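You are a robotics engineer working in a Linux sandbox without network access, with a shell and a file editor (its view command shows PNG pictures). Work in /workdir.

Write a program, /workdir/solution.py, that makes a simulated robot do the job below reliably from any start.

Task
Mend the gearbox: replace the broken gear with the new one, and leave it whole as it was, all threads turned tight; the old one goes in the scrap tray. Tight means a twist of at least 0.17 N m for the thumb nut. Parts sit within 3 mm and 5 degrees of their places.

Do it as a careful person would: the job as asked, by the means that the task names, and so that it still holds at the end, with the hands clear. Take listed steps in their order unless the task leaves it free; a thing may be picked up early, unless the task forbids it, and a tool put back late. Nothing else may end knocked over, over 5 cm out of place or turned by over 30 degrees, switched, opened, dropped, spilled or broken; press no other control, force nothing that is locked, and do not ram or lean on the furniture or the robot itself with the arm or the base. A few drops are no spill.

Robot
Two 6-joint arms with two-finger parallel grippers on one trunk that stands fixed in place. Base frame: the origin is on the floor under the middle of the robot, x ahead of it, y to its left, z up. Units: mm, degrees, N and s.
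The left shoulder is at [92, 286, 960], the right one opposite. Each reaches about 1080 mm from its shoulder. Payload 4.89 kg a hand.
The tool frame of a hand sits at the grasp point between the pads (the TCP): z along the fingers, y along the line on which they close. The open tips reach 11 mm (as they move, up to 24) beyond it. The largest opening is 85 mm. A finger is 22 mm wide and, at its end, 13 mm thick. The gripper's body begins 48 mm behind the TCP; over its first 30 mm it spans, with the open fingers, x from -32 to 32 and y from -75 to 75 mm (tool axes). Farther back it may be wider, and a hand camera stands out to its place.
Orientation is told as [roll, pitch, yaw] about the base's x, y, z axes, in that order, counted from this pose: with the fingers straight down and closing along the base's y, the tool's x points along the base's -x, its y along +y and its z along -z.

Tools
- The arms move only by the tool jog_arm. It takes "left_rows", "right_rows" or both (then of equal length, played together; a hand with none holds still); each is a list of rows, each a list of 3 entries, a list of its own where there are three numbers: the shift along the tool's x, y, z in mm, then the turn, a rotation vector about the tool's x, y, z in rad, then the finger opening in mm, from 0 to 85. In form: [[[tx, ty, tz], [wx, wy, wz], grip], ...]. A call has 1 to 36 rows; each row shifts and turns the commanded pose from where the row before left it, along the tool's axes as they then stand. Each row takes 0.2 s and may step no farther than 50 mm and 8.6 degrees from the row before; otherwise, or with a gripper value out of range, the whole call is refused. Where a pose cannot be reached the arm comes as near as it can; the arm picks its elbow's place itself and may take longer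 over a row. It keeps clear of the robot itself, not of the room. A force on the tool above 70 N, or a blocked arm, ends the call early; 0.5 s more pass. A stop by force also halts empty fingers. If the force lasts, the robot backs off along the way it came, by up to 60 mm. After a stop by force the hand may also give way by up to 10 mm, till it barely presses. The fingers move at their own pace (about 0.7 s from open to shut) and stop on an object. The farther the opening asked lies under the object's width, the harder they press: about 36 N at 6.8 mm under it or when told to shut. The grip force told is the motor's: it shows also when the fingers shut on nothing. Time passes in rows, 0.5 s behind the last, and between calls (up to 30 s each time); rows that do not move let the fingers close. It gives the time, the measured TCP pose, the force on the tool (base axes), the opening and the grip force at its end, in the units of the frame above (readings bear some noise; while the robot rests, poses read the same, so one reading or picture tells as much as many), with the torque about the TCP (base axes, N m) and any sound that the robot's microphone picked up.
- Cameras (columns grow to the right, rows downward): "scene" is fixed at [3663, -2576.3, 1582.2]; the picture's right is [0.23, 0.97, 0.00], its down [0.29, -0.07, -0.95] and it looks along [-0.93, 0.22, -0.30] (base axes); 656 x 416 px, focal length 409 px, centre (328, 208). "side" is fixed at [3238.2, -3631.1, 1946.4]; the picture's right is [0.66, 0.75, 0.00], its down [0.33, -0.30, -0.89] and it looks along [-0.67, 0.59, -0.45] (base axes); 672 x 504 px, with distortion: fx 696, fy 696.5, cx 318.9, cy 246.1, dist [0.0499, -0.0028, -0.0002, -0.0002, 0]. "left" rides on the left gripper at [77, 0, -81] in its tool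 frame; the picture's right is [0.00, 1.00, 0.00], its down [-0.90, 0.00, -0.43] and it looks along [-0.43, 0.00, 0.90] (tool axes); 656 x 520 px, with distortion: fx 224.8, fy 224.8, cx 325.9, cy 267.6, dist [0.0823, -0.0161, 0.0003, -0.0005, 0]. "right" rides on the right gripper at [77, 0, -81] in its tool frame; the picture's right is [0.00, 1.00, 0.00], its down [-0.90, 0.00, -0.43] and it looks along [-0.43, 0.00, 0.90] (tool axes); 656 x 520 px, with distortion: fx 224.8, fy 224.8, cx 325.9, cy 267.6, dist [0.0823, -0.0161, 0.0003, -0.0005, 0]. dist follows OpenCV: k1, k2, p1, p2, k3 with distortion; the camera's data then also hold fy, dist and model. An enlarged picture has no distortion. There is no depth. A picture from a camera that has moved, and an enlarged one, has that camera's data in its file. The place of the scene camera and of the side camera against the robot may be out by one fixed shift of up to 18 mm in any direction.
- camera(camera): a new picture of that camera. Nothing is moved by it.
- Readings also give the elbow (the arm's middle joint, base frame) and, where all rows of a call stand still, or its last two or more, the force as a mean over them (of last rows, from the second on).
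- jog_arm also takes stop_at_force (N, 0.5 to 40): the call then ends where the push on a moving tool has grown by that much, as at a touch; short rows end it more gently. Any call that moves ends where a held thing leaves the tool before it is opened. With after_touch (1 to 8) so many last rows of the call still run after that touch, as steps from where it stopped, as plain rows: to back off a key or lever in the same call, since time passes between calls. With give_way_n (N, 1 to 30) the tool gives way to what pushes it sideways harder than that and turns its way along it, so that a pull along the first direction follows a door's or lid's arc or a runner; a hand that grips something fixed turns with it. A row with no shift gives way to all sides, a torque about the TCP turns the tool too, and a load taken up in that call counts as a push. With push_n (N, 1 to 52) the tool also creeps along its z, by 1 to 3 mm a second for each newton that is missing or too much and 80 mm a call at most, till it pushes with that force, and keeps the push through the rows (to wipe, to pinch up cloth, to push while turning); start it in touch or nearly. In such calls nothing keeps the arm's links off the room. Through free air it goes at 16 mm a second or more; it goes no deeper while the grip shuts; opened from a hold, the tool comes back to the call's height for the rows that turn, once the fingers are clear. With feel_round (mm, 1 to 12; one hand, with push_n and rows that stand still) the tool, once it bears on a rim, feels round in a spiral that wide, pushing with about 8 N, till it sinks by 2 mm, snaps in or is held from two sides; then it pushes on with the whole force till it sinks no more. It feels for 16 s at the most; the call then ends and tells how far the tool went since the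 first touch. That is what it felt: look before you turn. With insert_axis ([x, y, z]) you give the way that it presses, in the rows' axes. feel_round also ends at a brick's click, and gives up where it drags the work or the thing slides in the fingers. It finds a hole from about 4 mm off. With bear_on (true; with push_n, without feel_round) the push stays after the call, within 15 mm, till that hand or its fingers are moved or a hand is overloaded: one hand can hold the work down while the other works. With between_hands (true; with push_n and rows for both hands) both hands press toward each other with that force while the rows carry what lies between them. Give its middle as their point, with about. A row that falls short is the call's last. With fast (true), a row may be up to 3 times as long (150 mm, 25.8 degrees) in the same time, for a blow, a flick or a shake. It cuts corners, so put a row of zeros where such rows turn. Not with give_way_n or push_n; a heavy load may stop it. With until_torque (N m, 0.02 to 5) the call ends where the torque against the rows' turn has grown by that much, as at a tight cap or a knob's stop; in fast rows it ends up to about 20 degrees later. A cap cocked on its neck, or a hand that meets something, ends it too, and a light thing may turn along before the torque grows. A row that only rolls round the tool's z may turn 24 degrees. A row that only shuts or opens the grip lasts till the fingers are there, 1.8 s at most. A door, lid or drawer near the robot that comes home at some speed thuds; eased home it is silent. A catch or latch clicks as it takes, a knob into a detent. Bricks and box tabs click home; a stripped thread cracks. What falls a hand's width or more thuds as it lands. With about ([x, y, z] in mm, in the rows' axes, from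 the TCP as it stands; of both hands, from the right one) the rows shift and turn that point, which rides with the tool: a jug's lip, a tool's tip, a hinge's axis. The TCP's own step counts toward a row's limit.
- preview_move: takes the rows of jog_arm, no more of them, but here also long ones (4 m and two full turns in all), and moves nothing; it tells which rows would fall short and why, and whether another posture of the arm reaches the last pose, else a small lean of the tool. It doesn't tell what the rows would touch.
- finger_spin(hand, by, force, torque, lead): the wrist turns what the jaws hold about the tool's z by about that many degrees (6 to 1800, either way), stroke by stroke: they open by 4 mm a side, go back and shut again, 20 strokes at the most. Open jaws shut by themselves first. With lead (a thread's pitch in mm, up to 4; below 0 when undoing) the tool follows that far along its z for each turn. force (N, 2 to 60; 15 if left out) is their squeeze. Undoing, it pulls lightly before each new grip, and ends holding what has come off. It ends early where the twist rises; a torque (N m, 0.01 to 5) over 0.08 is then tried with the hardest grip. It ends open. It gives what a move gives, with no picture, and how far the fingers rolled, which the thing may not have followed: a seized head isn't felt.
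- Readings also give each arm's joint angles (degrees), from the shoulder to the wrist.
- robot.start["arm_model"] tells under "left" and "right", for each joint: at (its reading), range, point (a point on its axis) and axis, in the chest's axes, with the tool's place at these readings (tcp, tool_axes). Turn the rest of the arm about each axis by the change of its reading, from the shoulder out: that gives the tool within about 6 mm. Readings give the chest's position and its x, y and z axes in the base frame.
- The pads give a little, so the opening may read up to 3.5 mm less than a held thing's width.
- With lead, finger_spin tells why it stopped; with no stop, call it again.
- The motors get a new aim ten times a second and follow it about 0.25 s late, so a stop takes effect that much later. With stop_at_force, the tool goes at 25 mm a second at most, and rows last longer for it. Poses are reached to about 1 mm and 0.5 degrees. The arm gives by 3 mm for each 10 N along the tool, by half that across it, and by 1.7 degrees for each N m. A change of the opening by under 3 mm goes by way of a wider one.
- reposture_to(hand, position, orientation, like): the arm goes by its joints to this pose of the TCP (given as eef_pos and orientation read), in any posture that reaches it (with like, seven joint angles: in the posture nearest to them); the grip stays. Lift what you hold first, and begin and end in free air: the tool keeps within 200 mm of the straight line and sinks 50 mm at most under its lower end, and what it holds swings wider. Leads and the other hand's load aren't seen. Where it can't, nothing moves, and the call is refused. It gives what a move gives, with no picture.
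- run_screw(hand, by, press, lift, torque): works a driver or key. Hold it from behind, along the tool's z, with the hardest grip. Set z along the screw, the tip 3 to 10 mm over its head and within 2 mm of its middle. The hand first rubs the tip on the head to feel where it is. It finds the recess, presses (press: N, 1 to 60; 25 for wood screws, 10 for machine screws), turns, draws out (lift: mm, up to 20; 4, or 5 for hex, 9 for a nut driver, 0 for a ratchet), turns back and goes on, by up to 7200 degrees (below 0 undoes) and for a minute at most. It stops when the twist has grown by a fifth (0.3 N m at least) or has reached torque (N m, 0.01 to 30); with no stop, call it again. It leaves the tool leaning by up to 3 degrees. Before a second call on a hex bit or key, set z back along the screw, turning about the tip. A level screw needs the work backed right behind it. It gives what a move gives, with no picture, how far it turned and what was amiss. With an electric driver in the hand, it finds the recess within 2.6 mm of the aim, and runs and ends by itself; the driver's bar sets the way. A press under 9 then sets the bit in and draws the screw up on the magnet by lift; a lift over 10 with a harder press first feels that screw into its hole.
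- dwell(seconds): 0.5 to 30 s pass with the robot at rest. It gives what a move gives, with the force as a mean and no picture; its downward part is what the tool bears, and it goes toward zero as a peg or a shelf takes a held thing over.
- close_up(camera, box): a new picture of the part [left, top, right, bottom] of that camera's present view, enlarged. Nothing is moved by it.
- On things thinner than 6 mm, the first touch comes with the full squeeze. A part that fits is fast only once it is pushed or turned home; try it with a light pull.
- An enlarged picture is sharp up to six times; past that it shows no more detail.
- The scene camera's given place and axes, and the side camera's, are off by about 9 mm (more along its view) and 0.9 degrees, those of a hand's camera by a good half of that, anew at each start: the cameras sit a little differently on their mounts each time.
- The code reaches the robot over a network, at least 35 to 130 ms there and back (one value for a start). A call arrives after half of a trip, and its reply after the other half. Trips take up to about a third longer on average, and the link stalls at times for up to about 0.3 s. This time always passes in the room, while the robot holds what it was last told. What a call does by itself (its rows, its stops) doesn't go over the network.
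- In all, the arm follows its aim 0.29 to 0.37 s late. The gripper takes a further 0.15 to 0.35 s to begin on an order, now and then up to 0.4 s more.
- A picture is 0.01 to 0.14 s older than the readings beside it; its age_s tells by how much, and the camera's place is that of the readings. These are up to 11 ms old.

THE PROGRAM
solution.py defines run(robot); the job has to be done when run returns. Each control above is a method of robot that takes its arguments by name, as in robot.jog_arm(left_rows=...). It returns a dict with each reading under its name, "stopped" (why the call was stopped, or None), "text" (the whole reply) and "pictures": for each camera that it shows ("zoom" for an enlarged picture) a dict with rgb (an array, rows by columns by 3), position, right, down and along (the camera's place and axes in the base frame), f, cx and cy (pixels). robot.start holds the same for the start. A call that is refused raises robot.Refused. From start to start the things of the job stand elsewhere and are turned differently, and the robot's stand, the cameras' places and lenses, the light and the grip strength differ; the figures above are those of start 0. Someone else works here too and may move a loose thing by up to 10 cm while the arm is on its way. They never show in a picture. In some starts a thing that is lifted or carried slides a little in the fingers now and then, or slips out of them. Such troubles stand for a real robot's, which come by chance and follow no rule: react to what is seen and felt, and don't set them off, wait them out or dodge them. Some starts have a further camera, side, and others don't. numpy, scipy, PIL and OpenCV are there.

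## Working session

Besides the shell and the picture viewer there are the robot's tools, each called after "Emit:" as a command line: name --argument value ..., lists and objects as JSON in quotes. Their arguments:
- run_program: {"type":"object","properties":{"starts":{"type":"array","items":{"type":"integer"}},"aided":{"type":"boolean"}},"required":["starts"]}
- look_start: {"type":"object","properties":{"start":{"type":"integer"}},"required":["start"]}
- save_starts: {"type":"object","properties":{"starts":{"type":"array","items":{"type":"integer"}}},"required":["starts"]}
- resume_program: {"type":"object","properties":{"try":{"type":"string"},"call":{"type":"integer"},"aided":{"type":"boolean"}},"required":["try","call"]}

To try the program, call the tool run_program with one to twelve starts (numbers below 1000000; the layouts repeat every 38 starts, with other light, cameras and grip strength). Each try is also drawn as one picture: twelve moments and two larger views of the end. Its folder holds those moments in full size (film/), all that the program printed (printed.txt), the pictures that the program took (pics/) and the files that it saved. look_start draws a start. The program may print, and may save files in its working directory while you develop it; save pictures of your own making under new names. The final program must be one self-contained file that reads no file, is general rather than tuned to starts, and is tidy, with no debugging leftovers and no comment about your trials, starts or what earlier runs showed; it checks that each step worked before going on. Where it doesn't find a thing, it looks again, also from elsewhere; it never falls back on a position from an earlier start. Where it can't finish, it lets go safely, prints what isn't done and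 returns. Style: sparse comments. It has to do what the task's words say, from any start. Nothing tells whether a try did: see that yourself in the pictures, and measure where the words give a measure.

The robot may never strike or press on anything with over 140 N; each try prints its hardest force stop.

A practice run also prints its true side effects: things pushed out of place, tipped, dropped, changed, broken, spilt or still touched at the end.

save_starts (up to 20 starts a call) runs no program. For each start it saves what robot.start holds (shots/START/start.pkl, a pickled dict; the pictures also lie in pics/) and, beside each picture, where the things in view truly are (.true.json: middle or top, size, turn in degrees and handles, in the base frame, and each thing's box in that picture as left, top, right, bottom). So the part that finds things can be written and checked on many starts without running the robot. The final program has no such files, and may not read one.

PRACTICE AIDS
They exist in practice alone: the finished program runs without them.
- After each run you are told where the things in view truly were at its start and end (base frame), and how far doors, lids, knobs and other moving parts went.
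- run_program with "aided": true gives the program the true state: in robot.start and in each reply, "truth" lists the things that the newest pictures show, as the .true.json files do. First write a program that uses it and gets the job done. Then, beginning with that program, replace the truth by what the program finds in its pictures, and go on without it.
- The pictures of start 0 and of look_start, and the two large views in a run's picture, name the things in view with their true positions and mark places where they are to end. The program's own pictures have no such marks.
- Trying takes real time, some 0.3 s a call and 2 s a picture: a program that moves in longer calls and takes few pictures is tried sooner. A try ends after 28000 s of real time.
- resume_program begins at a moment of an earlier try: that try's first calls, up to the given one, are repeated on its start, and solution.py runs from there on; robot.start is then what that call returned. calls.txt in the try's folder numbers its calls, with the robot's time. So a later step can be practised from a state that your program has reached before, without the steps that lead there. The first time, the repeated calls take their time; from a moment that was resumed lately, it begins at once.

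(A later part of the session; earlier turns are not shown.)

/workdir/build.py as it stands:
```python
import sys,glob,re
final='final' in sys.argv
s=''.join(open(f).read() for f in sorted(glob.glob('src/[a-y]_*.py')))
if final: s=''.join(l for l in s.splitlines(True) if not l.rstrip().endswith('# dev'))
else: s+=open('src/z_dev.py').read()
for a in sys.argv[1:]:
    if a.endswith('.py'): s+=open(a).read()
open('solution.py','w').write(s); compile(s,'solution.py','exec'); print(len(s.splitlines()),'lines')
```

```bash
cd /workdir && python build.py final && python unused.py; cp solution.py final_034.py; grep -nE "open\(|pickle|note\(|# dev|truth|imwrite|sleep|dwell|start [0-9]" solution.py; grep -n "#" solution.py; sed -n 1,380p solution.py
```

```text
1567 lines
never read: {'__init__': [87, 123, 131, 213, 239, 254, 338, 430, 619, 728, 945], '__call__': [91], '__matmul__': [94], '_': [516, 500, 500, 607, 896, 1016, 1314, 1368, 1386, 1424, 1443, 1468, 1505, 630, 790, 1279, 1283, 1344, 501, 501, 1064, 1064, 1284, 1562, 1562, 377, 574, 574]}
undefined: set()
long lines [(307, 136), (991, 138), (1222, 138), (1233, 137), (1460, 137)]
comments:
   # ---- Geometry (mm and degrees)
   # ---- Pictures
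   # ---- Fitting outlines to pictures
   # ---- Finding the pose of a fallen thing from its silhouettes
   # Most things come to lie flat, so a level pose counts for a little more.
   # ---- The gearbox and its parts
   # A coloured thing may stand in front of the part, so it counts less against it than the bench does.
   # ---- The bench
   # The tall thing behind the work, the leaflet, leans away from it.
   # ---- The hands. A hand's frame is its tool frame turned upright: z toward the wrist, the camera toward -x.
   # The robot takes shifts to a tenth of a millimetre, so each row makes up for the rounding of the last.
   # ---- Looking for things
   # ---- Taking things up and setting them down
   # ---- The job
   # One that has fallen into the tray is laid down anew, if it can be taken.
['print(f"Mishap: {mishap}")', 'print("Not done: " + "; ".join(undone) if undone else "The gearbox is mended.")']
24:# ---- Geometry (mm and degrees)
118:# ---- Pictures
208:# ---- Fitting outlines to pictures
332:# ---- Finding the pose of a fallen thing from its silhouettes
373:        # Most things come to lie flat, so a level pose counts for a little more.
384:# ---- The gearbox and its parts
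513:        # A coloured thing may stand in front of the part, so it counts less against it than the bench does.
598:# ---- The bench
639:        # The tall thing behind the work, the leaflet, leans away from it.
687:# ---- The hands. A hand's frame is its tool frame turned upright: z toward the wrist, the camera toward -x.
800:            # The robot takes shifts to a tenth of a millimetre, so each row makes up for the rounding of the last.
937:# ---- Looking for things
1174:# ---- Taking things up and setting them down
1420:# ---- The job
1473:                # One that has fallen into the tray is laid down anew, if it can be taken.
"""Mends the gearbox: nuts and cover off, broken gear into the scrap tray, new gear in, cover and nuts back on."""
import copy
import functools
import itertools
import math

import cv2
import numpy as np
from scipy import ndimage
from scipy.optimize import least_squares
from scipy.spatial.transform import Rotation

UP = np.array([0.0, 0.0, 1.0])


class Mishap(Exception):
    """A step went wrong and may be tried again."""


class Lost(Mishap):
    """A thing is out of sight or out of reach."""


# ---- Geometry (mm and degrees)

def unit(v):
    return v / np.maximum(np.linalg.norm(v, axis=-1, keepdims=True), 1e-9)


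def turn(vector):
    return Rotation.from_rotvec(np.asarray(vector, float), degrees=True).as_matrix()


def wrap(angle, period=360.0):
    return (angle + period / 2) % period - period / 2


def bearing(v):
    return math.degrees(math.atan2(v[1], v[0]))


def apart(a, b):
    return np.linalg.norm(np.asarray(a)[..., :2] - np.asarray(b)[..., :2], axis=-1)


def lifted(xy, z=0.0):
    return np.c_[xy, np.full(len(xy), z)]


def ring(radius, count=96):
    angle = np.arange(count) * 2 * np.pi / count
    return np.c_[np.cos(angle), np.sin(angle)] * (radius(angle)[:, None] if callable(radius) else radius)


def oblong(half_x, half_y, corner=0.5):
    arc = ring(corner, 32)
    return np.vstack([arc.take(range(8 * k, 8 * k + 9), 0, mode="wrap") + np.multiply(sign, [half_x - corner, half_y - corner])
                      for k, sign in enumerate([(1, 1), (-1, 1), (-1, -1), (1, -1)])])


def prism(curve, low, high, at=(0, 0)):
    return np.vstack([lifted(curve + at, low), lifted(curve + at, high)])


def paint(image, pixels, value):
    """Fills the convex hull of some points of an image."""
    return cv2.fillConvexPoly(image, cv2.convexHull(np.round(pixels * 16).astype(np.int32)), value, shift=4)


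def disc(radius):
    return cv2.getStructuringElement(cv2.MORPH_ELLIPSE, (2 * round(radius) + 1,) * 2)


def spaced(curve, step):
    """Evenly spaced points of a closed curve, and its direction there."""
    closed = np.vstack([curve, curve[:1]])
    run = np.r_[0, np.cumsum(np.linalg.norm(np.diff(closed, axis=0), axis=1))]
    marks = np.arange(step / 2, run[-1], step)
    before, at, after = (np.stack([np.interp((marks + shift) % run[-1], run, c) for c in closed.T], 1)
                         for shift in (-0.1, 0, 0.1))
    return at, unit(after - before)


class Frame:
    """A rigid pose: a place and either three axes or a turn about the vertical."""

    def __init__(self, p, R=0.0):
        self.p = np.array(p, float)
        self.R = turn(UP * R) if np.isscalar(R) else R

    def __call__(self, points):
        return np.asarray(points, float) @ self.R.T + self.p

    def __matmul__(self, other):
        return Frame(self(other.p), self.R @ other.R)

    def inverse(self):
        return Frame(-self.R.T @ self.p, self.R.T)

    def nudged(self, change):
        return self @ Frame(change[:3], turn(change[3:6]))

    def raised(self, height):
        return Frame(self.p + height * UP, self.R)

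    def backed(self, distance):
        return Frame(self(distance * UP), self.R)

    @property
    def yaw(self):
        return bearing(self.R[:, 0])

    @property
    def tilt(self):
        return math.degrees(math.acos(np.clip(self.R[2, 2], -1, 1)))


# ---- Pictures

class Lens:
    """What is learnt about one hand camera: its mounting error and its colour cast."""

    def __init__(self):
        self.error = np.zeros(6)
        self.white = np.ones(3)


class View:
    """A picture with its geometry and its colour channels."""

    def __init__(self, picture, lens):
        self.lens = lens
        self.rgb = np.asarray(picture["rgb"])
        self.size = np.array(self.rgb.shape[1::-1])
        self.given = Frame(picture["position"], np.c_[picture["right"], picture["down"], picture["along"]])
        self.f = np.array([picture["f"], picture.get("fy", picture["f"])])
        self.centre = np.array([picture["cx"], picture["cy"]]) - 0.5
        self.dist = np.array(picture.get("dist", np.zeros(5)), float)
        self.veil = lambda points: np.zeros(len(points), bool)
        self.channels = {}

    @property
    def camera(self):
        return self.given.nudged(self.lens.error)

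    def project(self, points):
        local = self.camera.inverse()(points)
        xy = np.clip(local[..., :2] / np.maximum(local[..., 2:], 1e-3), -50, 50)
        if self.dist.any():
            k1, k2, p1, p2, k3 = self.dist
            x, y = xy[..., 0], xy[..., 1]
            r2 = np.minimum(x * x + y * y, 4.0)
            gain = 1 + r2 * (k1 + r2 * (k2 + r2 * k3))
            xy = np.stack([x * gain + 2 * p1 * x * y + p2 * (r2 + 2 * x * x),
                           y * gain + p1 * (r2 + 2 * y * y) + 2 * p2 * x * y], -1)
        return xy * self.f + self.centre

    def ray(self, pixel):
        xy = ((np.asarray(pixel, float) - self.centre) / self.f).reshape(1, 1, 2)
        return self.camera.R @ unit(np.r_[cv2.undistortPoints(xy, np.eye(3), self.dist).ravel(), 1])

    def at_height(self, pixel, z):
        ray, origin = self.ray(pixel), self.camera.p
        return origin + ray * (z - origin[2]) / min(ray[2], -1e-3)

    def inside(self, pixels, margin=0):
        return ((pixels >= margin) & (pixels <= self.size - 1 - margin)).all(-1)

    def pixel_area(self, point):
        """How many square mm, across the line of sight, one pixel covers at a point."""
        local = self.camera.inverse()(point)
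        return max(local[2], 1.0) ** 3 / np.linalg.norm(local) / self.f.prod()

    def channel(self, name):
        if not self.channels:
            smooth = cv2.GaussianBlur(self.rgb.astype(np.float32), (0, 0), 0.8)
            r, g, b = np.moveaxis(np.log(smooth / self.lens.white.astype(np.float32) + 10), -1, 0)
            light = (r + g + b) / 3
            self.channels = dict(light=light, dark=np.percentile(light, 92) - np.maximum(r, b), yellow=r - b,
                                 blue=b - r, red=r - g, brass=(r + g) / 2 - b + 0.5 * r)
        return self.channels[name]

    def mask(self, *colours, shade=0.8):
        blue, red, yellow, dark = map(self.channel, ("blue", "red", "yellow", "dark"))
        masks = dict(blue=(blue > 0.62) & (blue + red > 0.25),
                     tinted=blue - red > 0.13,
                     brass=(yellow > 0.38) & (red < 0.55 * np.minimum(yellow, 1)) & (dark < 1.5),
                     black=(dark > shade) & (blue - red < 0.2) & (yellow < 0.26) & (red < 0.16),
                     dull=((dark > shade + 0.1) | (dark > 0.45) & (yellow > 0.1)) & (np.abs(yellow) < 0.38) & (red < 0.3),
                     coloured=(np.abs(yellow) > 0.35) | (red > 0.3),
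                     red=(red > 0.55) & (yellow < 1.35 * red))
        return np.any([masks[colour] for colour in colours], 0).astype(np.uint8)

    def sample(self, image, pixels, outside=np.nan):
        values = ndimage.map_coordinates(image, [pixels[..., 1], pixels[..., 0]], order=1, mode="nearest")
        return np.where(self.inside(pixels), values, outside)

    def balance(self):
        """Takes the brightest large surface, the bench, as white."""
        pixels = self.rgb.reshape(-1, 3).astype(float)
        level = pixels.min(1)
        low, high = np.percentile(level, [82, 97])
        white = np.median(pixels[(level >= low) & (level <= high)], 0)
        self.lens.white = white / white.mean()
        self.channels = {}


# ---- Fitting outlines to pictures

class Outline:
    """A closed curve drawn up from low to high; the channel is higher inside it than outside."""

    def __init__(self, curve, low, high, channel, step, at=(0, 0)):
        xy, tangent = spaced(curve, step)
        self.xy, self.normal = xy + at, lifted(tangent[:, ::-1] * (1, -1))
        self.low, self.high, self.channel = low, high, channel

    def seen_from(self, eye):
        facing = ((eye[:2] - self.xy) * self.normal[:, :2]).sum(1) > 0
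        near, far = (self.low, self.high) if eye[2] > self.high else (self.high, self.low)
        return np.c_[self.xy, np.where(facing, near, far)]


def hidden(points, eye, blockers):
    """Which points lie behind an upright box (x, y, half_x, half_y, low, high); without half_y, a cylinder."""
    result = np.zeros(len(points), bool)
    for x, y, half_x, half_y, low, high in blockers:
        for z in np.linspace(low, high, 2 + int((high - low) / 3)):
            part = (z - points[:, 2]) / (eye[2] - points[:, 2] + 1e-9)
            offset = np.abs(points[:, :2] + part[:, None] * (eye[:2] - points[:, :2]) - (x, y))
            within = np.hypot(*offset.T) < half_x if half_y is None else (offset < (half_x, half_y)).all(1)
            result |= within & (part > 1e-4) & (part < 1)
    return result


class Shape:
    """The outlines of a thing, whose frame lies in the middle of its underside, and what hides them."""

    def __init__(self, outlines, blockers=()):
        self.outlines, self.blockers = outlines, blockers

    def visible(self, view, frame):
        eye = frame.inverse()(view.camera.p)
        for outline in self.outlines:
            points = outline.seen_from(eye)
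            shown = view.inside(view.project(frame(points)), 3) & ~view.veil(frame(points))
            shown &= ~hidden(points, eye, self.blockers)
            yield points[shown], outline.normal[shown], view.channel(outline.channel)


class Matches:
    """Points of a shape's outline, each paired with the picture edge found across from it."""

    def __init__(self, view, shape, frame, reach):
        self.view = view
        steps = np.arange(-reach - 1.5, reach + 1.6, 0.5)
        offsets = steps[2:-2]
        found = []
        for points, normals, image in shape.visible(view, frame):
            pixels = view.project(frame(points))
            along = unit(view.project(frame(points + 0.1 * np.cross(UP, normals))) - pixels)
            across = along[:, ::-1] * (1, -1)
            across *= np.sign(((view.project(frame(points + 0.1 * normals)) - pixels) * across).sum(1))[:, None]
            line = pixels[:, None] + steps[:, None] * across[:, None]
            profile = sum(view.sample(image, line + k * along[:, None]) for k in (-0.8, 0, 0.8)) / 3
            fall = np.nan_to_num(profile[:, :-4] - profile[:, 4:])
            peak = (fall[:, 1:-1] >= fall[:, :-2]) & (fall[:, 1:-1] >= fall[:, 2:])
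            best = 1 + np.argmax(peak * fall[:, 1:-1] * (1 - 0.5 * (offsets[1:-1] / reach) ** 2), 1)
            rows = np.arange(len(best))
            before, top, after = (fall[rows, best + k] for k in (-1, 0, 1))
            shift = offsets[best] + np.clip(0.25 * (before - after) / np.minimum(before - 2 * top + after, -1e-6), -1, 1)
            weight = np.clip(top / 0.15, 0, 1) * (top > 0.04) * peak[rows, best - 1]
            found.append((points, pixels + shift[:, None] * across, across, weight))
        self.points, self.pixels, self.across, self.weight = (np.concatenate(a) for a in zip(*found))

    def misses(self, frame):
        return ((self.view.project(frame(self.points)) - self.pixels) * self.across).sum(1)

    def residuals(self, frame):
        return self.weight * self.misses(frame)

    def share(self, frame):
        """The part of the visible outline that lies on an edge."""
        if len(self.weight) < 25:
            return 0.0
        tolerance = max(1.2, 0.25 / math.sqrt(self.view.pixel_area(frame.p)))
        return float(((np.abs(self.misses(frame)) < tolerance) & (self.weight > 0.3)).mean())


def solve(residuals, start, spread, scale):
    """Robust least squares; spread tells how far each unknown may be from zero."""
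    def terms(x):
        r = residuals(x) / scale
        return np.r_[np.sign(r) * np.sqrt(np.log1p(r * r)), x / spread]

    return least_squares(terms, start, x_scale=np.minimum(spread, 1.0), max_nfev=12).x


def scan(view, shape, pivot, within, spread):
    """Tries ever closer clouds of poses for the one with the most contrast across the outline."""
    random = np.random.default_rng(0)
    best, width = np.zeros((1, 6)), 1.5 * spread
    for probe, count in ((2.0, 1200), (1.4, 600), (0.9, 500), (0.6, 400)):
        tries = np.vstack([best, best[random.integers(len(best), size=count)] + random.uniform(-1, 1, (count, 6)) * width])
        turns, score = turn(tries[:, 3:]).transpose(0, 2, 1), np.zeros(len(tries))
        for points, normals, image in shape.visible(view, pivot.nudged(best[0]) @ within):
            inner, outer = (view.sample(image, view.project(pivot(within((points + side * normals)[::2]) @ turns + tries[:, None, :3])))
                            for side in (-probe, probe))
            score += np.clip(np.nan_to_num(inner - outer), -0.3, 0.3).sum(1)
        best, width = tries[np.argsort(-score)[:6]], width * 0.35
    return best[0]


def fit(view, shape, frame, spread, axes=None):
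    """Shifts and turns a frame till the shape lies on the picture's edges; gives it and the share that matches."""
    spread = np.array(spread, float)
    pivot = Frame(frame.p, frame.R if axes is None else axes)
    within = pivot.inverse() @ frame
    free, change = spread > 0, scan(view, shape, pivot, within, spread)

    def moved(x):
        change[free] = x
        return pivot.nudged(change) @ within

    x = change[free]
    for reach in (7, 4, 2.5):
        matches = Matches(view, shape, moved(x), reach)
        x = solve(lambda y: matches.residuals(moved(y)), x, spread[free], reach / 4)
    return moved(x), matches.share(moved(x))


# ---- Finding the pose of a fallen thing from its silhouettes

class Silhouette:
    """A picture's votes for and against a part, redrawn as seen when looking straight at a point."""
    SIZE = 140

    def __init__(self, view, votes, part, centre):
        along, distance = unit(centre - view.camera.p), np.linalg.norm(centre - view.camera.p)
        right = unit(np.cross(view.camera.R[:, 1], along))
        eye = Frame(view.camera.p, np.c_[right, np.cross(along, right), along])
        self.solids, self.to_eye, self.focal = part.solids, eye.inverse(), distance * self.SIZE / (2 * part.radius + 36)
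        points = eye(distance * lifted((np.indices((self.SIZE,) * 2).T.reshape(-1, 2) - self.SIZE / 2) / self.focal, 1))
        self.votes = (view.sample(votes, view.project(points), 0) * ~view.veil(points)).reshape(self.SIZE, -1)

    def draw(self, frame):
        canvas = np.zeros(self.votes.shape, np.uint8)
        for local in map(self.to_eye @ frame, self.solids):
            paint(canvas, local[:, :2] / local[:, 2:] * self.focal + self.SIZE / 2, 1)
        return canvas

    def score(self, frame):
        return self.votes[self.draw(frame) > 0].sum()

    def tally(self, frame):
        """The votes within the part's silhouette, and those just around it."""
        inside = self.draw(frame)
        return self.votes[inside > 0], self.votes[cv2.dilate(inside, disc(6)) > cv2.dilate(inside, disc(2))]


def agreement(silhouettes, frame):
    """From 0 to 1: how well the votes for a part fill its silhouettes and end there."""
    within, around = map(np.concatenate, zip(*(s.tally(frame) for s in silhouettes)))
    return ((within > 0).sum() / max(np.abs(within).sum(), 0.45 * within.size, 1)
            * (1 - (around > 0).sum() / max((around != 0).sum(), 1)))


def match_silhouettes(silhouettes, part, centre):
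    """The few poses of a part, its middle near the centre and their axes well apart, that score best; with the scores."""
    random, origin = np.random.default_rng(0), Frame(-part.middle * UP)
    poses, best = [Frame(centre, R) for R in Rotation.from_quat(random.normal(size=(1400, 4))).as_matrix()], []
    for spread in 0.78 ** np.arange(12):
        # Most things come to lie flat, so a level pose counts for a little more.
        scored = best + [(pose, sum(s.score(pose @ origin) for s in silhouettes) * (1 + 0.08 * pose.R[2, 2] ** 40)) for pose in poses]
        best = []
        for pose, score in sorted(scored, key=lambda entry: -entry[1]):
            if len(best) < 4 + 16 * spread and all(pose.R[:, 2] @ other.R[:, 2] < 0.85 for other, _ in best):
                best.append((pose, score))
        changes = random.normal(size=(400, 6)) * spread * (2.5, 2.5, 2.5, 10, 10, 10) * random.uniform(0.3, 1, (400, 1))
        poses = [best[k % len(best)][0].nudged(change) for k, change in enumerate(changes)]
```

```bash
cd /workdir && sed -n 380,690p solution.py
```

```text
        poses = [best[k % len(best)][0].nudged(change) for k, change in enumerate(changes)]
    return [(pose @ origin, score) for pose, score in best]


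# ---- The gearbox and its parts

STUD, PINION = 68.0, 36.5
GEAR_SEAT, COVER_SEAT, NUT_SEAT = 94.6, 111.0, 115.0
PIN_TOP, STUD_TOP, BOX_TOP = 110.0, 126.0, 129.0
THREAD, PITCH, SNUG, TIGHT = 6.3, 1.0, 0.3, 0.17
TOOTH, PINION_TOOTH = 360 / 14, 360 / 10
KNOB = np.array([0, 0, COVER_SEAT + 11.5])
BOX_CORNERS = np.vstack([lifted(oblong(105, 50)), lifted(oblong(84, 30), BOX_TOP)])
BASE, STAND, PLATE = prism(oblong(102, 47), 0, 8, (0, -2.5)), prism(oblong(81, 29), 8, 94), lifted(oblong(80, 28), 94)
MOTORS = [prism(ring(15, 16), 14, 88, (x, 0)) for x in (-PINION, PINION)]
WORKS = [prism(ring(radius, 16), 94, high, (side * x, 0)) for side in (-1, 1)
         for x, radius, high in ((STUD, 7, STUD_TOP), (PINION, 18.5, 101), (PINION, 9, PIN_TOP), (0, 4, PIN_TOP))]


def gear_shape(teeth, root, tip):
    flank = [(root - 0.12, 2.0), (tip - 3.0, 2.0), (tip, 0.8)]
    tooth = np.array([(x, -y) for x, y in flank] + flank[::-1])
    rim = np.vstack([tooth @ turn(UP * 360 * k / teeth)[:2, :2].T for k in range(teeth)])
    return Shape([Outline(rim, 6, 6, "brass", 0.8), Outline(ring(2.75), 15, 15, "dark", 0.6)], [(0, 0, 8.3, None, 6.5, 14.9)])


def nut_outline(x=0.0, z=0.0):
    return Outline(ring(lambda a: 11.88 + 0.5 * np.cos(12 * a)), z + 3.8, z + 13, "dark", 0.7, (x, 0))


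def cover_outlines(z=0.0):
    return [Outline(oblong(79.9, 23.9), z + 1, z + 3.9, "blue", 2.0), Outline(ring(7.5), z + 4, z + 17.7, "blue", 1.0)]


SMALL_GEAR = gear_shape(10, 11.25, 17.55)
GEARBOX = Shape([Outline(oblong(99.75, 44.8, 1.0), 0, 8.2, "yellow", 2.5, (0, -2.5)), *cover_outlines(COVER_SEAT),
                 *(nut_outline(x, NUT_SEAT) for x in (-STUD, STUD))],
                [(0, 0, 81, 29, 88, 94), (0, 0, 80, 24, 112.5, 114), (0, 0, 7, None, 116, 128),
                 *((x, 0, 11.3, None, 120, 127) for x in (-STUD, STUD))])


class Part:
    """A loose thing. Its place is "box", "hand", "bench" (upright on it), "tray", "astray", or None while unknown.

    Held squarely it is width wide, with the hand grip_height over its underside. Astray it is taken by one of its
    grips: a point between the pads, the width there, the steps round its axis, and the level the fingers stay above.
    Let go at a tilt under rights_itself, it falls upright.
    """
    likeness, speck, notch, confusable, rights_itself = 0.6, 2, 2, True, 75

    def __init__(self, seat, place="box"):
        self.seat, self.frame, self.place, self.missed, self.fell = seat, seat, place, [], False
        self.footprint = np.vstack([lifted(spaced(self.rim * share, 6)[0]) for share in (1, 0.7, 0.4, 0.15)])
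        self.hull = np.vstack([*self.solids, self.footprint + self.solids[0][0, 2] * UP])
        self.radius = np.linalg.norm(self.rim, axis=1).max()

    def surroundings(self, frame, margin):
        """Points that bound the part, with a margin all round."""
        rim = frame(self.footprint + margin * unit(self.footprint))
        return np.vstack([rim, rim + 2 * self.middle * UP])

    def bottom(self, frame):
        return frame(self.hull)[:, 2].min()

    def way_up(self, view, frame):
        """From -1 to 1: whether a picture shows the boss round the bore, or the plain face, just where the pose has it."""
        facing = unit(frame.inverse()(view.camera.p))[2] * np.sign(self.boss_face - self.plain_face)
        rings = np.array([lifted(ring(radius, 24), self.boss_face if facing > 0 else self.plain_face) for radius in (6.2, 7.7, 9.2)])
        roughness = np.abs(np.diff(view.sample(view.channel("light"), view.project(frame(rings)), 0), axis=0)).mean()
        return np.clip(roughness / 0.06 - 1, -1, 1) * np.sign(facing) * (abs(facing) > 0.35)


class Nut(Part):
    name, colours, area = "thumb nut", ("black",), (230, 1000)
    shape, rim, middle, period = Shape([nut_outline()]), ring(12.5), 8.4, 30
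    solids = [prism(ring(12, 16), 3.8, 13), prism(ring(7.5, 12), 0, 3.8)]
    width, grip_height, grips = 24.5, 26.5, [((0, 0, 8.4), 24.5, 30, -math.inf)]
    rights_itself, plain_face, boss_face = 45, 13, 3.8


class Cover(Part):
    name, colours, area, confusable = "cover", ("blue", "tinted"), (90, 500), False
    shape, rim, middle, period = Shape(cover_outlines(), [(0, 0, 7, None, 5, 17)]), oblong(80, 24), 11.5, 180
    solids = [prism(oblong(80, 24)[4::9], 0, 4), prism(ring(7.5, 12), 4, 18)]
    width, grip_height = 16, 29
    grips = [((0, 0, 13), 16, 30, 5), *(((x, 0, 2), 48, 180, -math.inf) for x in (-45, 45))]

    def way_up(self, view, frame):
        return 2 * view.sample(view.mask("blue") * 1.0, view.project(frame(lifted(ring(3, 8), 12))), 0.5).mean() - 1


class Gear(Part):
    name, colours, area, speck, notch = "new gear", ("brass", "dull"), (200, 1900), 0.6, 5.7
    shape, rim, middle, period = gear_shape(14, 17.25, 23.55), ring(23.5), 5, TOOTH
    solids = [prism(ring(22, 20), 0, 6), prism(ring(8, 12), 6, 15)]
    width, grip_height, grips = 16, 31.2, [((0, 0, 12), 16, 30, 7), ((0, 0, 3), 46, 30, -math.inf)]
    plain_face, boss_face = 0, 6


class BrokenGear(Gear):
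    name, colours, area, likeness = "broken gear", ("dull",), (300, 2100), 0.35
    solids = [prism(ring(21, 20), 0, 6), Gear.solids[1]]


class Tray(Part):
    name, colours, area = "scrap tray", ("red",), (3000, 16000)
    rim, middle, period, floor, likeness = oblong(60, 50, 10), 14, 180, 4, 0.45
    shape = Shape([Outline(rim, 8, 27, "red", 2.0)])
    solids = [prism(rim, 0, floor), *(prism(oblong(*half), 0, 28, at) for side in (-1, 1)
                                      for half, at in (((2, 48), (58 * side, 0)), ((58, 2), (0, 48 * side))))]

    def holds(self, point):
        return bool((np.abs(self.frame.inverse()(point) - 14 * UP) < (56, 46, 18)).all())


def blobs(view, colour, without=(), shade=0.8):
    """The middles and sizes, in pixels, of the compact patches of a colour that lie outside some convex bodies."""
    mask = view.mask(colour, shade=shade)
    for solid in without:
        paint(mask, view.project(solid), 0)
    _, _, stats, centres = cv2.connectedComponentsWithStats(mask)
    return [(centre, area) for centre, (_, _, *sides, area) in zip(centres[1:], stats[1:]) if area >= max(6, max(sides) ** 2 / 6)]


def fallen_poses(views, unclear, part, places):
    """The likely poses, with their scores, of a part whose middle lies at one of the places."""
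    support, votes = [], []
    for view, veil in zip(views, unclear):
        scale, usable = 1 / math.sqrt(view.pixel_area(places.mean(0))), 1 - veil * part.confusable
        core = cv2.morphologyEx(view.mask(part.colours[0]) * usable, cv2.MORPH_OPEN, disc(1.2 * scale))
        support.append(view.sample(cv2.GaussianBlur(core * 1.0, (0, 0), 5 * scale), view.project(places), 0) * ~view.veil(places))
        mask = cv2.morphologyEx(view.mask(*part.colours) * usable, cv2.MORPH_OPEN, disc(part.speck * scale))
        mask = cv2.morphologyEx(mask, cv2.MORPH_CLOSE, disc(part.notch * scale))
        # A coloured thing may stand in front of the part, so it counts less against it than the bench does.
        votes.append(np.where(mask, 1.0, (veil - 1.0) * (1 - 0.65 * view.mask("coloured"))))
    strength, found = np.sqrt(support).sum(0) * (np.median(support, 0) > 0.2), []
    for _ in range(3):
        if not strength.any():
            break
        anchor = places[strength.argmax()]
        strength[np.linalg.norm(places - anchor, axis=1) < 1.6 * part.radius] = 0
        silhouettes = [Silhouette(view, vote, part, anchor) for view, vote in zip(views, votes)]
        poses = [(frame, score * (1 + 0.1 * np.mean([part.way_up(view, frame) for view in views])))
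                 for frame, score in match_silhouettes(silhouettes, part, anchor)]
        found += [(frame, score) for frame, score in poses
                  if agreement(silhouettes, frame) > 0.66 and part.bottom(frame) > places[:, 2].min() - 13]
    return found


def box_likeness(view, knob):
    """How well two dark nuts and a blue plate surround a knob, and the turn at which they do."""
    yaws = np.arange(0, 180, 2.0)
    way = lifted(ring(1.0, 180)[:90])[:, None]

    def values(channel, places, z):
        x, y = np.array(places, float).T[:, None, :, None]
        return view.sample(view.channel(channel), view.project(knob + x * way + y * np.cross(UP, way) + z * UP), 0)

    dark = np.minimum(*(values("dark", ring(7.5, 8) + (x, 0), 2).mean(1) for x in (-STUD, STUD)))
    blue = np.clip(values("blue", [(x, y) for x in (-50, -22, 22, 50) for y in (-19, 19)], -7), 0, 0.3).mean(1)
    score = np.clip(dark - 0.4, 0, 1.2) * np.clip(10 * blue, 0, 1)
    best = int(np.argmax(ndimage.uniform_filter1d(score, 5, mode="wrap")))
    return score[best], yaws[best]


def find_gearbox(views):
    """Triangulates the blue knob that has a thumb nut on either side."""
    sights = [(view, view.ray(pixel), area) for view in views for pixel, area in blobs(view, "blue")]
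    best, found = 0.35, None
    for k, (one, a, area_a) in enumerate(sights):
        for two, b, area_b in sights[:k]:
            if one is two or a @ b > math.cos(math.radians(20)):
                continue
            s, t = np.linalg.lstsq(np.c_[a, -b], two.camera.p - one.camera.p, rcond=None)[0]
            p, q = one.camera.p + s * a, two.camera.p + t * b
            areas = area_a * one.pixel_area(p), area_b * two.pixel_area(q)
            if min(s, t) < 80 or np.linalg.norm(p - q) > 25 or min(areas) < 60 or max(areas) > 700:
                continue
            (score_a, yaw_a), (score_b, yaw_b) = box_likeness(one, p), box_likeness(two, q)
            if min(score_a, score_b) > best and abs(wrap(yaw_a - yaw_b, 180)) < 12:
                best = min(score_a, score_b)
                found = Frame((p + q) / 2 - KNOB, yaw_a + wrap(yaw_b - yaw_a, 180) / 2)
    return found


def calibrate(views, box):
    """Finds the gearbox's pose and the cameras' mounting errors together; gives the pose and the views that agree."""
    fits = {0: [], 180: []}
    for view in views:
        knob = box(KNOB)
        spots = [view.at_height(pixel, knob[2]) for pixel, area in blobs(view, "blue") if area * view.pixel_area(knob) > 60]
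        spot = min(spots, key=lambda p: apart(p, knob), default=knob)
        for half_turn, found in fits.items():
            found.append((view, *fit(view, GEARBOX, Frame(spot - KNOB, box.yaw + half_turn), [2, 2, 6, 0.7, 0.7, 2.5])))
    half_turn = max(fits, key=lambda k: sum(share for _, _, share in fits[k]))
    box = Frame(box.p, box.yaw + half_turn)
    matches = [Matches(view, GEARBOX, frame, 2.5) for view, frame, share in fits[half_turn] if share > 0.55]
    if not matches:
        return box, []
    lenses = list({id(view.lens): view.lens for view in views}.values())

    def placed(x):
        for k, lens in enumerate(lenses):
            lens.error = x[4 + 6 * k:10 + 6 * k].copy()
        return box.nudged(np.r_[x[:3], 0, 0, x[3]])

    def residuals(x):
        frame = placed(x)
        return np.concatenate([m.residuals(frame) for m in matches])

    spread = np.r_[30, 30, 30, 10, np.tile([4, 4, 4, 0.5, 0.5, 0.5], len(lenses))]
    x = np.r_[np.zeros(4), np.concatenate([lens.error for lens in lenses])]
    for scale in (30, 4, 1):
        x = solve(residuals, x, spread, scale)
    frame = placed(x)
    return frame, [m.view for m in matches if m.share(frame) > 0.5]


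# ---- The bench

def bare_pixels(view, seeds):
    """The plain, uncoloured patches of a picture that hold many of the seeds, points on the bench."""
    slope = 0
    for name in ("light", "yellow"):
        smooth = cv2.GaussianBlur(view.channel(name), (0, 0), 0.7)
        slope = np.maximum(slope, np.hypot(*np.gradient(smooth)))
    plain = (slope < 0.022) & (np.abs(view.channel("yellow")) < 0.16) & (np.abs(view.channel("red")) < 0.13)
    labels, _ = ndimage.label(ndimage.binary_erosion(plain & (view.channel("dark") < 0.9), iterations=3, border_value=1))
    pixels = view.project(seeds)
    x, y = np.round(pixels[view.inside(pixels)]).astype(int).T
    names, counts = np.unique(labels[y, x][labels[y, x] > 0], return_counts=True)
    return ndimage.binary_dilation(np.isin(labels, names[counts >= 0.12 * counts.sum()]), iterations=4).astype(np.float32)


class Bench:
    """A map of the bench top: where it is bare, and how high things may stand on it."""
    CELL, CORNER, CELLS, TALLEST = 5.0, np.array([250.0, -750.0]), (230, 300), 290
    MARGINS, WEIGHTS = (0, 10, 20, 35), (12, 0.7, 0.12, 0.04)

    def __init__(self, box, views):
        self.z = box.p[2]
        self.points = lifted(np.indices(self.CELLS).reshape(2, -1).T * self.CELL + self.CORNER, self.z).reshape(*self.CELLS, 3)
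        seeds = box(lifted(spaced(oblong(140, 85, 40), 8)[0]))
        masks = [bare_pixels(view, seeds) for view in views]
        heights = np.full(self.CELLS, float(self.TALLEST))
        for height in range(0, self.TALLEST, 10):
            unknown = heights == self.TALLEST
            votes = sum(view.sample(mask, view.project(self.points[unknown] + height * UP), 0) > 0.5
                        for view, mask in zip(views, masks))
            heights[unknown] = np.where(votes >= 2, height, self.TALLEST)
        labels, _ = ndimage.label(heights == 0)
        self.bare = labels == np.argmax(np.bincount(labels.ravel())[1:]) + 1
        outline = cv2.convexHull(np.argwhere(self.bare)[:, ::-1].astype(np.int32))
        self.top = cv2.fillConvexPoly(np.zeros(self.CELLS, np.uint8), outline, 1) > 0
        self.edge = ndimage.distance_transform_edt(self.top) * self.CELL
        tall = ((heights == self.TALLEST) & (self.edge > 15)).astype(np.uint8)
        tall = cv2.morphologyEx(tall, cv2.MORPH_CLOSE, disc(45 / self.CELL)) > 0
        heights *= self.edge > 15
        heights[tall] = self.TALLEST
        # The tall thing behind the work, the leaflet, leans away from it.
        for depth in range(120, 0, -5):
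            heights[tall & ~tall[self.cells(self.points - depth * box.R[:, 1])]] = 30 + 2.1 * depth
        gearbox = self.under(box(lifted(oblong(108, 55))))
        heights[gearbox], self.lasting = 0, tall | gearbox
        self.fixed = self.stamp(heights, [box(solid) for solid in (BASE, STAND, *WORKS)])
        self.furnish([])

    def cells(self, points):
        cells = np.round((np.asarray(points)[..., :2] - self.CORNER) / self.CELL).astype(int)
        return tuple(np.moveaxis(np.clip(cells, 0, np.array(self.CELLS) - 1), -1, 0))

    def under(self, solid):
        return paint(np.zeros(self.CELLS, np.uint8), (solid[:, 1::-1] - self.CORNER[::-1]) / self.CELL, 1) > 0

    def stamp(self, heights, solids):
        for solid in solids:
            heights = np.maximum(heights, self.under(solid) * (solid[:, 2].max() - self.z))
        return heights

    def forget(self, part):
        """Takes a loose thing out of the fixed map."""
        self.fixed[self.under(part.surroundings(part.frame, 16)) & ~self.lasting] = 0

    def furnish(self, parts):
        """Brings the loose parts into the map as they lie now."""
        loose = self.stamp(np.zeros(self.CELLS), [part.frame(solid) for part in parts for solid in part.solids])
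        self.heights = [cv2.dilate(np.maximum(self.fixed, loose), disc(margin / self.CELL)) for margin in self.MARGINS]
        self.room = ndimage.distance_transform_edt(self.bare & (loose == 0)) * self.CELL

    def headroom(self, points, level=2):
        return points[..., 2] - self.z - self.heights[level][self.cells(points)]

    def risk(self, points):
        """A measure of how near to something the points of a hand come."""
        return sum(weight * np.clip(1 - self.headroom(points, level), 0, 30).sum() for level, weight in enumerate(self.WEIGHTS))

    def confirm_bare(self, view, points):
        """Checks a patch of the bench in a new picture, and notes it if something lies there now."""
        points = points[~view.veil(points)]
        yellow, red, dark = (view.sample(view.channel(name), view.project(points), 0) for name in ("yellow", "red", "dark"))
        taken = points[(np.abs(yellow) > 0.25) | (red > 0.3) | (dark > 1.15)]
        if len(taken) <= 2:
            return True
        self.bare[self.cells(taken)] = False
        return False


# ---- The hands. A hand's frame is its tool frame turned upright: z toward the wrist, the camera toward -x.

FLIP = np.diag([-1.0, 1.0, -1.0])
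FINGER_TIP = 23.5
```

Emit:
run_program --starts '[88,89,90,91,92,93,94,95,96,97,98,99]'

```text
start 88: the program ran to its end; ended at 1133 s after 221 calls; force stops 0; side effects: none; picture: runs/034_start88/film.png
truly, at the start (base frame, mm): small gear middle [790.0, 87.0, 842.0], turned -72.0 degrees; small gear middle [790.0, 13.0, 842.0], turned -72.0 degrees; new gear middle [894.0, -127.0, 747.0], turned -21.0 degrees; gear cover middle [790.0, 50.0, 860.0], turned -90.0 degrees; thumb nut middle [790.0, 118.0, 862.0], turned -90.0 degrees; thumb nut middle [790.0, -18.0, 862.0], turned -90.0 degrees; scrap top [923.0, 304.0, 744.0], turned -117.0 degrees
truly, at the end (base frame, mm): small gear middle [790.0, 87.0, 842.0], turned -72.0 degrees; small gear middle [790.0, 13.0, 842.0], turned -72.0 degrees; new gear middle [790.0, 50.0, 842.0], turned 64.0 degrees; gear cover middle [790.0, 51.0, 860.0], turned -91.0 degrees; thumb nut middle [790.0, 118.0, 862.0], turned -93.0 degrees; thumb nut middle [790.0, -18.0, 862.0], turned -124.0 degrees; broken gear middle [924.0, 303.0, 751.0], turned 179.0 degrees; scrap top [923.0, 304.0, 744.0], turned -117.0 degrees
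The gearbox is mended.

start 89: the program ran to its end; ended at 1093 s after 188 calls; force stops 0; side effects: none; picture: runs/034_start89/film.png
truly, at the start (base frame, mm): small gear middle [840.0, -14.0, 842.0], turned -72.0 degrees; small gear middle [840.0, -87.0, 842.0], turned -72.0 degrees; new gear middle [735.0, -173.0, 747.0], turned -83.0 degrees; gear cover middle [840.0, -50.0, 860.0], turned -90.0 degrees; thumb nut middle [840.0, 18.0, 862.0], turned -90.0 degrees; thumb nut middle [840.0, -118.0, 862.0], turned -90.0 degrees; broken gear middle [840.0, -50.0, 842.0], turned -90.0 degrees; scrap top [789.0, 176.0, 744.0], turned -81.0 degrees; scrap tray middle [789.0, 176.0, 754.0], turned -81.0 degrees; orange ball middle [846.0, -279.0, 765.0], turned 165.0 degrees; ball dish middle [846.0, -279.0, 749.0], turned -99.0 degrees
truly, at the end (base frame, mm): small gear middle [840.0, -14.0, 842.0], turned -72.0 degrees; small gear middle [840.0, -87.0, 842.0], turned -72.0 degrees; new gear middle [840.0, -50.0, 842.0], turned 14.0 degrees; gear cover middle [840.0, -51.0, 860.0], turned -90.0 degrees; thumb nut middle [840.0, 18.0, 862.0], turned -124.0 degrees; thumb nut middle [840.0, -118.0, 862.0], turned -98.0 degrees; broken gear middle [793.0, 175.0, 751.0], turned -150.0 degrees; scrap top [789.0, 175.0, 744.0], turned -81.0 degrees
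The gearbox is mended.

start 90: the program ran to its end; ended at 1148 s after 215 calls; force stops 0; side effects: none; picture: runs/034_start90/film.png
truly, at the start (base frame, mm): small gear middle [790.0, -14.0, 842.0], turned -72.0 degrees; small gear middle [790.0, -87.0, 842.0], turned -72.0 degrees; new gear middle [894.0, -247.0, 747.0], turned 131.0 degrees; gear cover middle [790.0, -50.0, 860.0], turned -90.0 degrees; thumb nut middle [790.0, 18.0, 862.0], turned -90.0 degrees; thumb nut middle [790.0, -118.0, 862.0], turned -90.0 degrees; broken gear middle [790.0, -50.0, 842.0], turned -90.0 degrees; scrap top [835.0, 237.0, 744.0], turned -76.0 degrees; scrap tray middle [835.0, 237.0, 754.0], turned -76.0 degrees; orange ball middle [756.0, -294.0, 765.0], turned -179.0 degrees; ball dish middle [756.0, -294.0, 749.0], turned -83.0 degrees
truly, at the end (base frame, mm): small gear middle [790.0, -14.0, 842.0], turned -72.0 degrees; small gear middle [790.0, -87.0, 842.0], turned -72.0 degrees; new gear middle [790.0, -50.0, 842.0], turned -140.0 degrees; gear cover middle [789.0, -50.0, 860.0], turned -90.0 degrees; thumb nut middle [790.0, 18.0, 862.0], turned -150.0 degrees; thumb nut middle [790.0, -118.0, 862.0], turned -122.0 degrees; broken gear middle [837.0, 239.0, 751.0], turned 1.0 degrees; scrap top [835.0, 237.0, 744.0], turned -76.0 degrees
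Mishap: the thumb nut does not go in as it is held
The gearbox is mended.

start 91: the program ran to its end; ended at 1118 s after 214 calls; force stops 0; side effects: none; picture: runs/034_start91/film.png
truly, at the start (base frame, mm): small gear middle [840.0, 36.0, 842.0], turned -72.0 degrees; small gear middle [840.0, -37.0, 842.0], turned -72.0 degrees; new gear middle [1020.0, 145.0, 747.0], turned 172.0 degrees; gear cover middle [840.0, 0.0, 860.0], turned -90.0 degrees; thumb nut middle [840.0, -68.0, 862.0], turned -90.0 degrees; broken gear middle [840.0, 0.0, 842.0], turned -90.0 degrees; scrap top [867.0, 206.0, 744.0], turned -116.0 degrees
truly, at the end (base frame, mm): small gear middle [840.0, 36.0, 842.0], turned -72.0 degrees; small gear middle [840.0, -37.0, 842.0], turned -72.0 degrees; new gear middle [840.0, 0.0, 842.0], turned -38.0 degrees; gear cover middle [840.0, 0.0, 860.0], turned -90.0 degrees; thumb nut middle [840.0, 68.0, 862.0], turned -94.0 degrees; thumb nut middle [840.0, -68.0, 862.0], turned -58.0 degrees; broken gear middle [869.0, 206.0, 751.0], turned 0.0 degrees; scrap top [867.0, 206.0, 744.0], turned -116.0 degrees
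The gearbox is mended.

start 92: the program ran to its end; ended at 1090 s after 191 calls; force stops 0; side effects: none; picture: runs/034_start92/film.png
truly, at the start (base frame, mm): small gear middle [790.0, 36.0, 842.0], turned -72.0 degrees; small gear middle [790.0, -37.0, 842.0], turned -72.0 degrees; new gear middle [690.0, -227.0, 747.0], turned 128.0 degrees; gear cover middle [790.0, 0.0, 860.0], turned -90.0 degrees; thumb nut middle [790.0, -68.0, 862.0], turned -90.0 degrees; broken gear middle [790.0, 0.0, 842.0], turned -90.0 degrees; scrap top [750.0, 229.0, 744.0], turned -77.0 degrees; scrap tray middle [750.0, 229.0, 754.0], turned -77.0 degrees
truly, at the end (base frame, mm): small gear middle [790.0, 36.0, 842.0], turned -72.0 degrees; small gear middle [790.0, -37.0, 842.0], turned -72.0 degrees; new gear middle [790.0, 0.0, 842.0], turned -141.0 degrees; gear cover middle [791.0, 0.0, 860.0], turned -90.0 degrees; thumb nut middle [790.0, 68.0, 862.0], turned 115.0 degrees; thumb nut middle [790.0, -68.0, 862.0], turned -93.0 degrees; broken gear middle [752.0, 231.0, 751.0], turned -149.0 degrees; scrap top [750.0, 229.0, 744.0], turned -77.0 degrees
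The gearbox is mended.

start 93: the program ran to its end; ended at 1114 s after 191 calls; force stops 0; side effects: none; picture: runs/034_start93/film.png
truly, at the start (base frame, mm): small gear middle [790.0, 36.0, 842.0], turned -72.0 degrees; small gear middle [790.0, -37.0, 842.0], turned -72.0 degrees; new gear middle [878.0, -167.0, 747.0], turned -11.0 degrees; gear cover middle [790.0, 0.0, 860.0], turned -90.0 degrees; thumb nut middle [790.0, 68.0, 862.0], turned -90.0 degrees; thumb nut middle [790.0, -68.0, 862.0], turned -90.0 degrees; broken gear middle [790.0, 0.0, 842.0], turned -90.0 degrees; scrap top [834.0, 241.0, 744.0], turned -77.0 degrees
truly, at the end (base frame, mm): small gear middle [790.0, 36.0, 842.0], turned -72.0 degrees; small gear middle [790.0, -37.0, 842.0], turned -72.0 degrees; new gear middle [790.0, 0.0, 842.0], turned 39.0 degrees; gear cover middle [790.0, -1.0, 860.0], turned -91.0 degrees; thumb nut middle [790.0, 68.0, 862.0], turned 88.0 degrees; thumb nut middle [790.0, -68.0, 862.0], turned -93.0 degrees; broken gear middle [831.0, 237.0, 751.0], turned -150.0 degrees; scrap top [834.0, 241.0, 744.0], turned -77.0 degrees
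The gearbox is mended.

start 94: the program ran to its end; ended at 1079 s after 191 calls; force stops 0; side effects: none; picture: runs/034_start94/film.png
truly, at the start (base frame, mm): small gear middle [840.0, -14.0, 842.0], turned -72.0 degrees; small gear middle [840.0, -87.0, 842.0], turned -72.0 degrees; new gear middle [726.0, -100.0, 747.0], turned 39.0 degrees; gear cover middle [840.0, -50.0, 860.0], turned -90.0 degrees; thumb nut middle [840.0, -118.0, 862.0], turned -90.0 degrees; broken gear middle [840.0, -50.0, 842.0], turned -90.0 degrees; scrap top [772.0, 136.0, 744.0], turned -55.0 degrees; scrap tray middle [772.0, 136.0, 754.0], turned -55.0 degrees
truly, at the end (base frame, mm): small gear middle [840.0, -87.0, 842.0], turned -72.0 degrees; new gear middle [840.0, -51.0, 842.0], turned 116.0 degrees; gear cover middle [840.0, -51.0, 860.0], turned -91.0 degrees; thumb nut middle [840.0, 18.0, 862.0], turned -154.0 degrees; thumb nut middle [840.0, -118.0, 862.0], turned -151.0 degrees; broken gear middle [774.0, 137.0, 751.0], turned -150.0 degrees; scrap top [772.0, 136.0, 744.0], turned -55.0 degrees
The gearbox is mended.

start 95: the program ran to its end; ended at 1078 s after 190 calls; force stops 0; side effects: none; picture: runs/034_start95/film.png
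truly, at the start (base frame, mm): small gear middle [790.0, -63.0, 842.0], turned -72.0 degrees; small gear middle [790.0, -137.0, 842.0], turned -72.0 degrees; new gear middle [770.0, -245.0, 747.0], turned -101.0 degrees; gear cover middle [790.0, -100.0, 860.0], turned -90.0 degrees; thumb nut middle [790.0, -32.0, 862.0], turned -90.0 degrees; thumb nut middle [790.0, -168.0, 862.0], turned -90.0 degrees; broken gear middle [790.0, -100.0, 842.0], turned -90.0 degrees; scrap top [916.0, 119.0, 744.0], turned -79.0 degrees; orange ball middle [741.0, -473.0, 765.0], turned 176.0 degrees; ball dish middle [741.0, -473.0, 749.0], turned -87.0 degrees
truly, at the end (base frame, mm): small gear middle [790.0, -63.0, 842.0], turned -72.0 degrees; small gear middle [790.0, -137.0, 842.0], turned -72.0 degrees; new gear middle [790.0, -100.0, 842.0], turned -116.0 degrees; gear cover middle [789.0, -101.0, 860.0], turned -90.0 degrees; thumb nut middle [790.0, -32.0, 862.0], turned -158.0 degrees; thumb nut middle [790.0, -168.0, 862.0], turned -119.0 degrees; broken gear middle [910.0, 115.0, 751.0], turned -151.0 degrees; scrap top [916.0, 119.0, 744.0], turned -79.0 degrees
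The gearbox is mended.

start 96: the program ran to its end; ended at 1085 s after 192 calls; force stops 0; side effects: none; picture: runs/034_start96/film.png
truly, at the start (base frame, mm): small gear middle [790.0, 36.0, 842.0], turned -72.0 degrees; small gear middle [790.0, -37.0, 842.0], turned -72.0 degrees; new gear middle [782.0, -145.0, 747.0], turned -97.0 degrees; gear cover middle [790.0, 0.0, 860.0], turned -90.0 degrees; thumb nut middle [790.0, 68.0, 862.0], turned -90.0 degrees; thumb nut middle [790.0, -68.0, 862.0], turned -90.0 degrees; broken gear middle [790.0, 0.0, 842.0], turned -90.0 degrees; scrap top [729.0, 199.0, 744.0], turned -94.0 degrees; scrap tray middle [729.0, 199.0, 754.0], turned -94.0 degrees
truly, at the end (base frame, mm): small gear middle [790.0, 36.0, 842.0], turned -72.0 degrees; small gear middle [790.0, -37.0, 842.0], turned -72.0 degrees; new gear middle [790.0, 0.0, 842.0], turned -87.0 degrees; gear cover middle [791.0, 0.0, 860.0], turned -90.0 degrees; thumb nut middle [790.0, 68.0, 862.0], turned -93.0 degrees; thumb nut middle [790.0, -68.0, 862.0], turned -2.0 degrees; broken gear middle [730.0, 199.0, 751.0], turned -150.0 degrees; scrap top [729.0, 199.0, 744.0], turned -94.0 degrees
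The gearbox is mended.

start 97: the program ran to its end; ended at 1068 s after 184 calls; force stops 0; side effects: none; picture: runs/034_start97/film.png
truly, at the start (base frame, mm): small gear middle [790.0, -64.0, 842.0], turned -72.0 degrees; small gear middle [790.0, -137.0, 842.0], turned -72.0 degrees; new gear middle [708.0, -264.0, 747.0], turned 173.0 degrees; gear cover middle [790.0, -100.0, 860.0], turned -90.0 degrees; thumb nut middle [790.0, -32.0, 862.0], turned -90.0 degrees; thumb nut middle [790.0, -168.0, 862.0], turned -90.0 degrees; broken gear middle [790.0, -100.0, 842.0], turned -90.0 degrees; scrap top [780.0, 92.0, 744.0], turned -98.0 degrees; scrap tray middle [780.0, 92.0, 754.0], turned -98.0 degrees
truly, at the end (base frame, mm): small gear middle [790.0, -64.0, 842.0], turned -72.0 degrees; small gear middle [790.0, -137.0, 842.0], turned -72.0 degrees; new gear middle [790.0, -100.0, 842.0], turned -116.0 degrees; gear cover middle [790.0, -100.0, 860.0], turned -90.0 degrees; thumb nut middle [790.0, -32.0, 862.0], turned -124.0 degrees; thumb nut middle [790.0, -168.0, 862.0], turned -94.0 degrees; broken gear middle [781.0, 91.0, 751.0], turned 150.0 degrees; scrap top [780.0, 92.0, 744.0], turned -98.0 degrees
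The gearbox is mended.

start 98: the program ran to its end; ended at 1249 s after 250 calls; force stops 0; side effects: none; picture: runs/034_start98/film.png
truly, at the start (base frame, mm): small gear middle [840.0, 86.0, 842.0], turned -72.0 degrees; small gear middle [840.0, 13.0, 842.0], turned -72.0 degrees; new gear middle [692.0, 210.0, 747.0], turned -165.0 degrees; gear cover middle [840.0, 50.0, 860.0], turned -90.0 degrees; thumb nut middle [840.0, 118.0, 862.0], turned -90.0 degrees; thumb nut middle [840.0, -18.0, 862.0], turned -90.0 degrees; broken gear middle [840.0, 50.0, 842.0], turned -90.0 degrees; scrap top [946.0, 351.0, 744.0], turned -122.0 degrees
truly, at the end (base frame, mm): small gear middle [840.0, 86.0, 842.0], turned -72.0 degrees; small gear middle [840.0, 13.0, 842.0], turned -72.0 degrees; new gear middle [840.0, 50.0, 842.0], turned 114.0 degrees; gear cover middle [841.0, 49.0, 860.0], turned -90.0 degrees; thumb nut middle [840.0, 118.0, 862.0], turned 120.0 degrees; thumb nut middle [840.0, -18.0, 862.0], turned -91.0 degrees; broken gear middle [948.0, 349.0, 751.0], turned 0.0 degrees; scrap top [946.0, 351.0, 744.0], turned -122.0 degrees
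Mishap: the thumb nut slipped out of the fingers
The gearbox is mended.

start 99: the program ran to its end; ended at 1078 s after 190 calls; force stops 0; side effects: none; picture: runs/034_start99/film.png
truly, at the start (base frame, mm): small gear middle [790.0, -37.0, 842.0], turned -72.0 degrees; new gear middle [883.0, -201.0, 747.0], turned 0.0 degrees; gear cover middle [790.0, 0.0, 860.0], turned -90.0 degrees; thumb nut middle [790.0, 68.0, 862.0], turned -90.0 degrees; thumb nut middle [790.0, -68.0, 862.0], turned -90.0 degrees; scrap top [814.0, 227.0, 744.0], turned -108.0 degrees; orange ball middle [748.0, -270.0, 765.0], turned -172.0 degrees; ball dish middle [748.0, -270.0, 749.0], turned -75.0 degrees
truly, at the end (base frame, mm): small gear middle [790.0, 37.0, 842.0], turned -72.0 degrees; small gear middle [790.0, -37.0, 842.0], turned -72.0 degrees; new gear middle [790.0, 0.0, 842.0], turned 90.0 degrees; gear cover middle [790.0, 0.0, 860.0], turned -90.0 degrees; thumb nut middle [790.0, 68.0, 862.0], turned 178.0 degrees; thumb nut middle [790.0, -68.0, 862.0], turned -92.0 degrees; broken gear middle [815.0, 225.0, 751.0], turned 0.0 degrees; scrap top [814.0, 227.0, 744.0], turned -108.0 degrees
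The gearbox is mended.
```

```bash
cd /workdir && ls runs/034_start90 && cat runs/034_start90/printed.txt && sed -n 1,3p runs/034_start90/calls.txt | cut -c1-250 && sed -n 120,175p runs/034_start90/calls.txt | cut -c1-170
```

```text
calls.txt
film
film.png
pics
printed.txt
solution.py
Mishap: the thumb nut does not go in as it is held
The gearbox is mended.
1 1.8 s jog_arm
2 1.9 s camera
3 2.1 s camera
120 634.2 s close_up
121 635.6 s jog_arm
122 637.4 s jog_arm
123 639.2 s jog_arm
124 640.5 s jog_arm
125 641.7 s jog_arm
126 645.9 s jog_arm
127 646.0 s close_up
128 648.3 s jog_arm
129 654.1 s jog_arm
130 655.7 s jog_arm
131 658.3 s jog_arm
132 658.4 s close_up
133 664.6 s jog_arm
134 668.4 s jog_arm
135 668.5 s close_up
136 669.9 s jog_arm
137 671.8 s jog_arm
138 673.6 s jog_arm
139 675.0 s jog_arm
140 676.1 s jog_arm
141 681.0 s jog_arm
142 681.1 s close_up
143 683.3 s jog_arm
144 685.8 s jog_arm
145 687.4 s jog_arm
146 688.7 s jog_arm
147 754.5 s finger_spin
148 818.3 s finger_spin
149 854.5 s finger_spin
150 856.5 s jog_arm
151 858.0 s jog_arm
152 859.4 s jog_arm
153 860.8 s jog_arm
154 862.1 s jog_arm
155 863.5 s jog_arm
156 865.0 s jog_arm
157 867.5 s jog_arm
158 867.6 s close_up
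159 873.6 s jog_arm
160 877.8 s jog_arm
161 877.9 s close_up
162 879.3 s jog_arm
163 881.3 s jog_arm
164 883.1 s jog_arm
165 884.4 s jog_arm
166 885.6 s jog_arm
167 890.4 s jog_arm
168 890.5 s close_up
169 896.3 s jog_arm
170 896.4 s close_up
171 896.6 s camera
172 898.0 s jog_arm
173 901.2 s jog_arm
174 902.8 s jog_arm
175 904.3 s jog_arm
```

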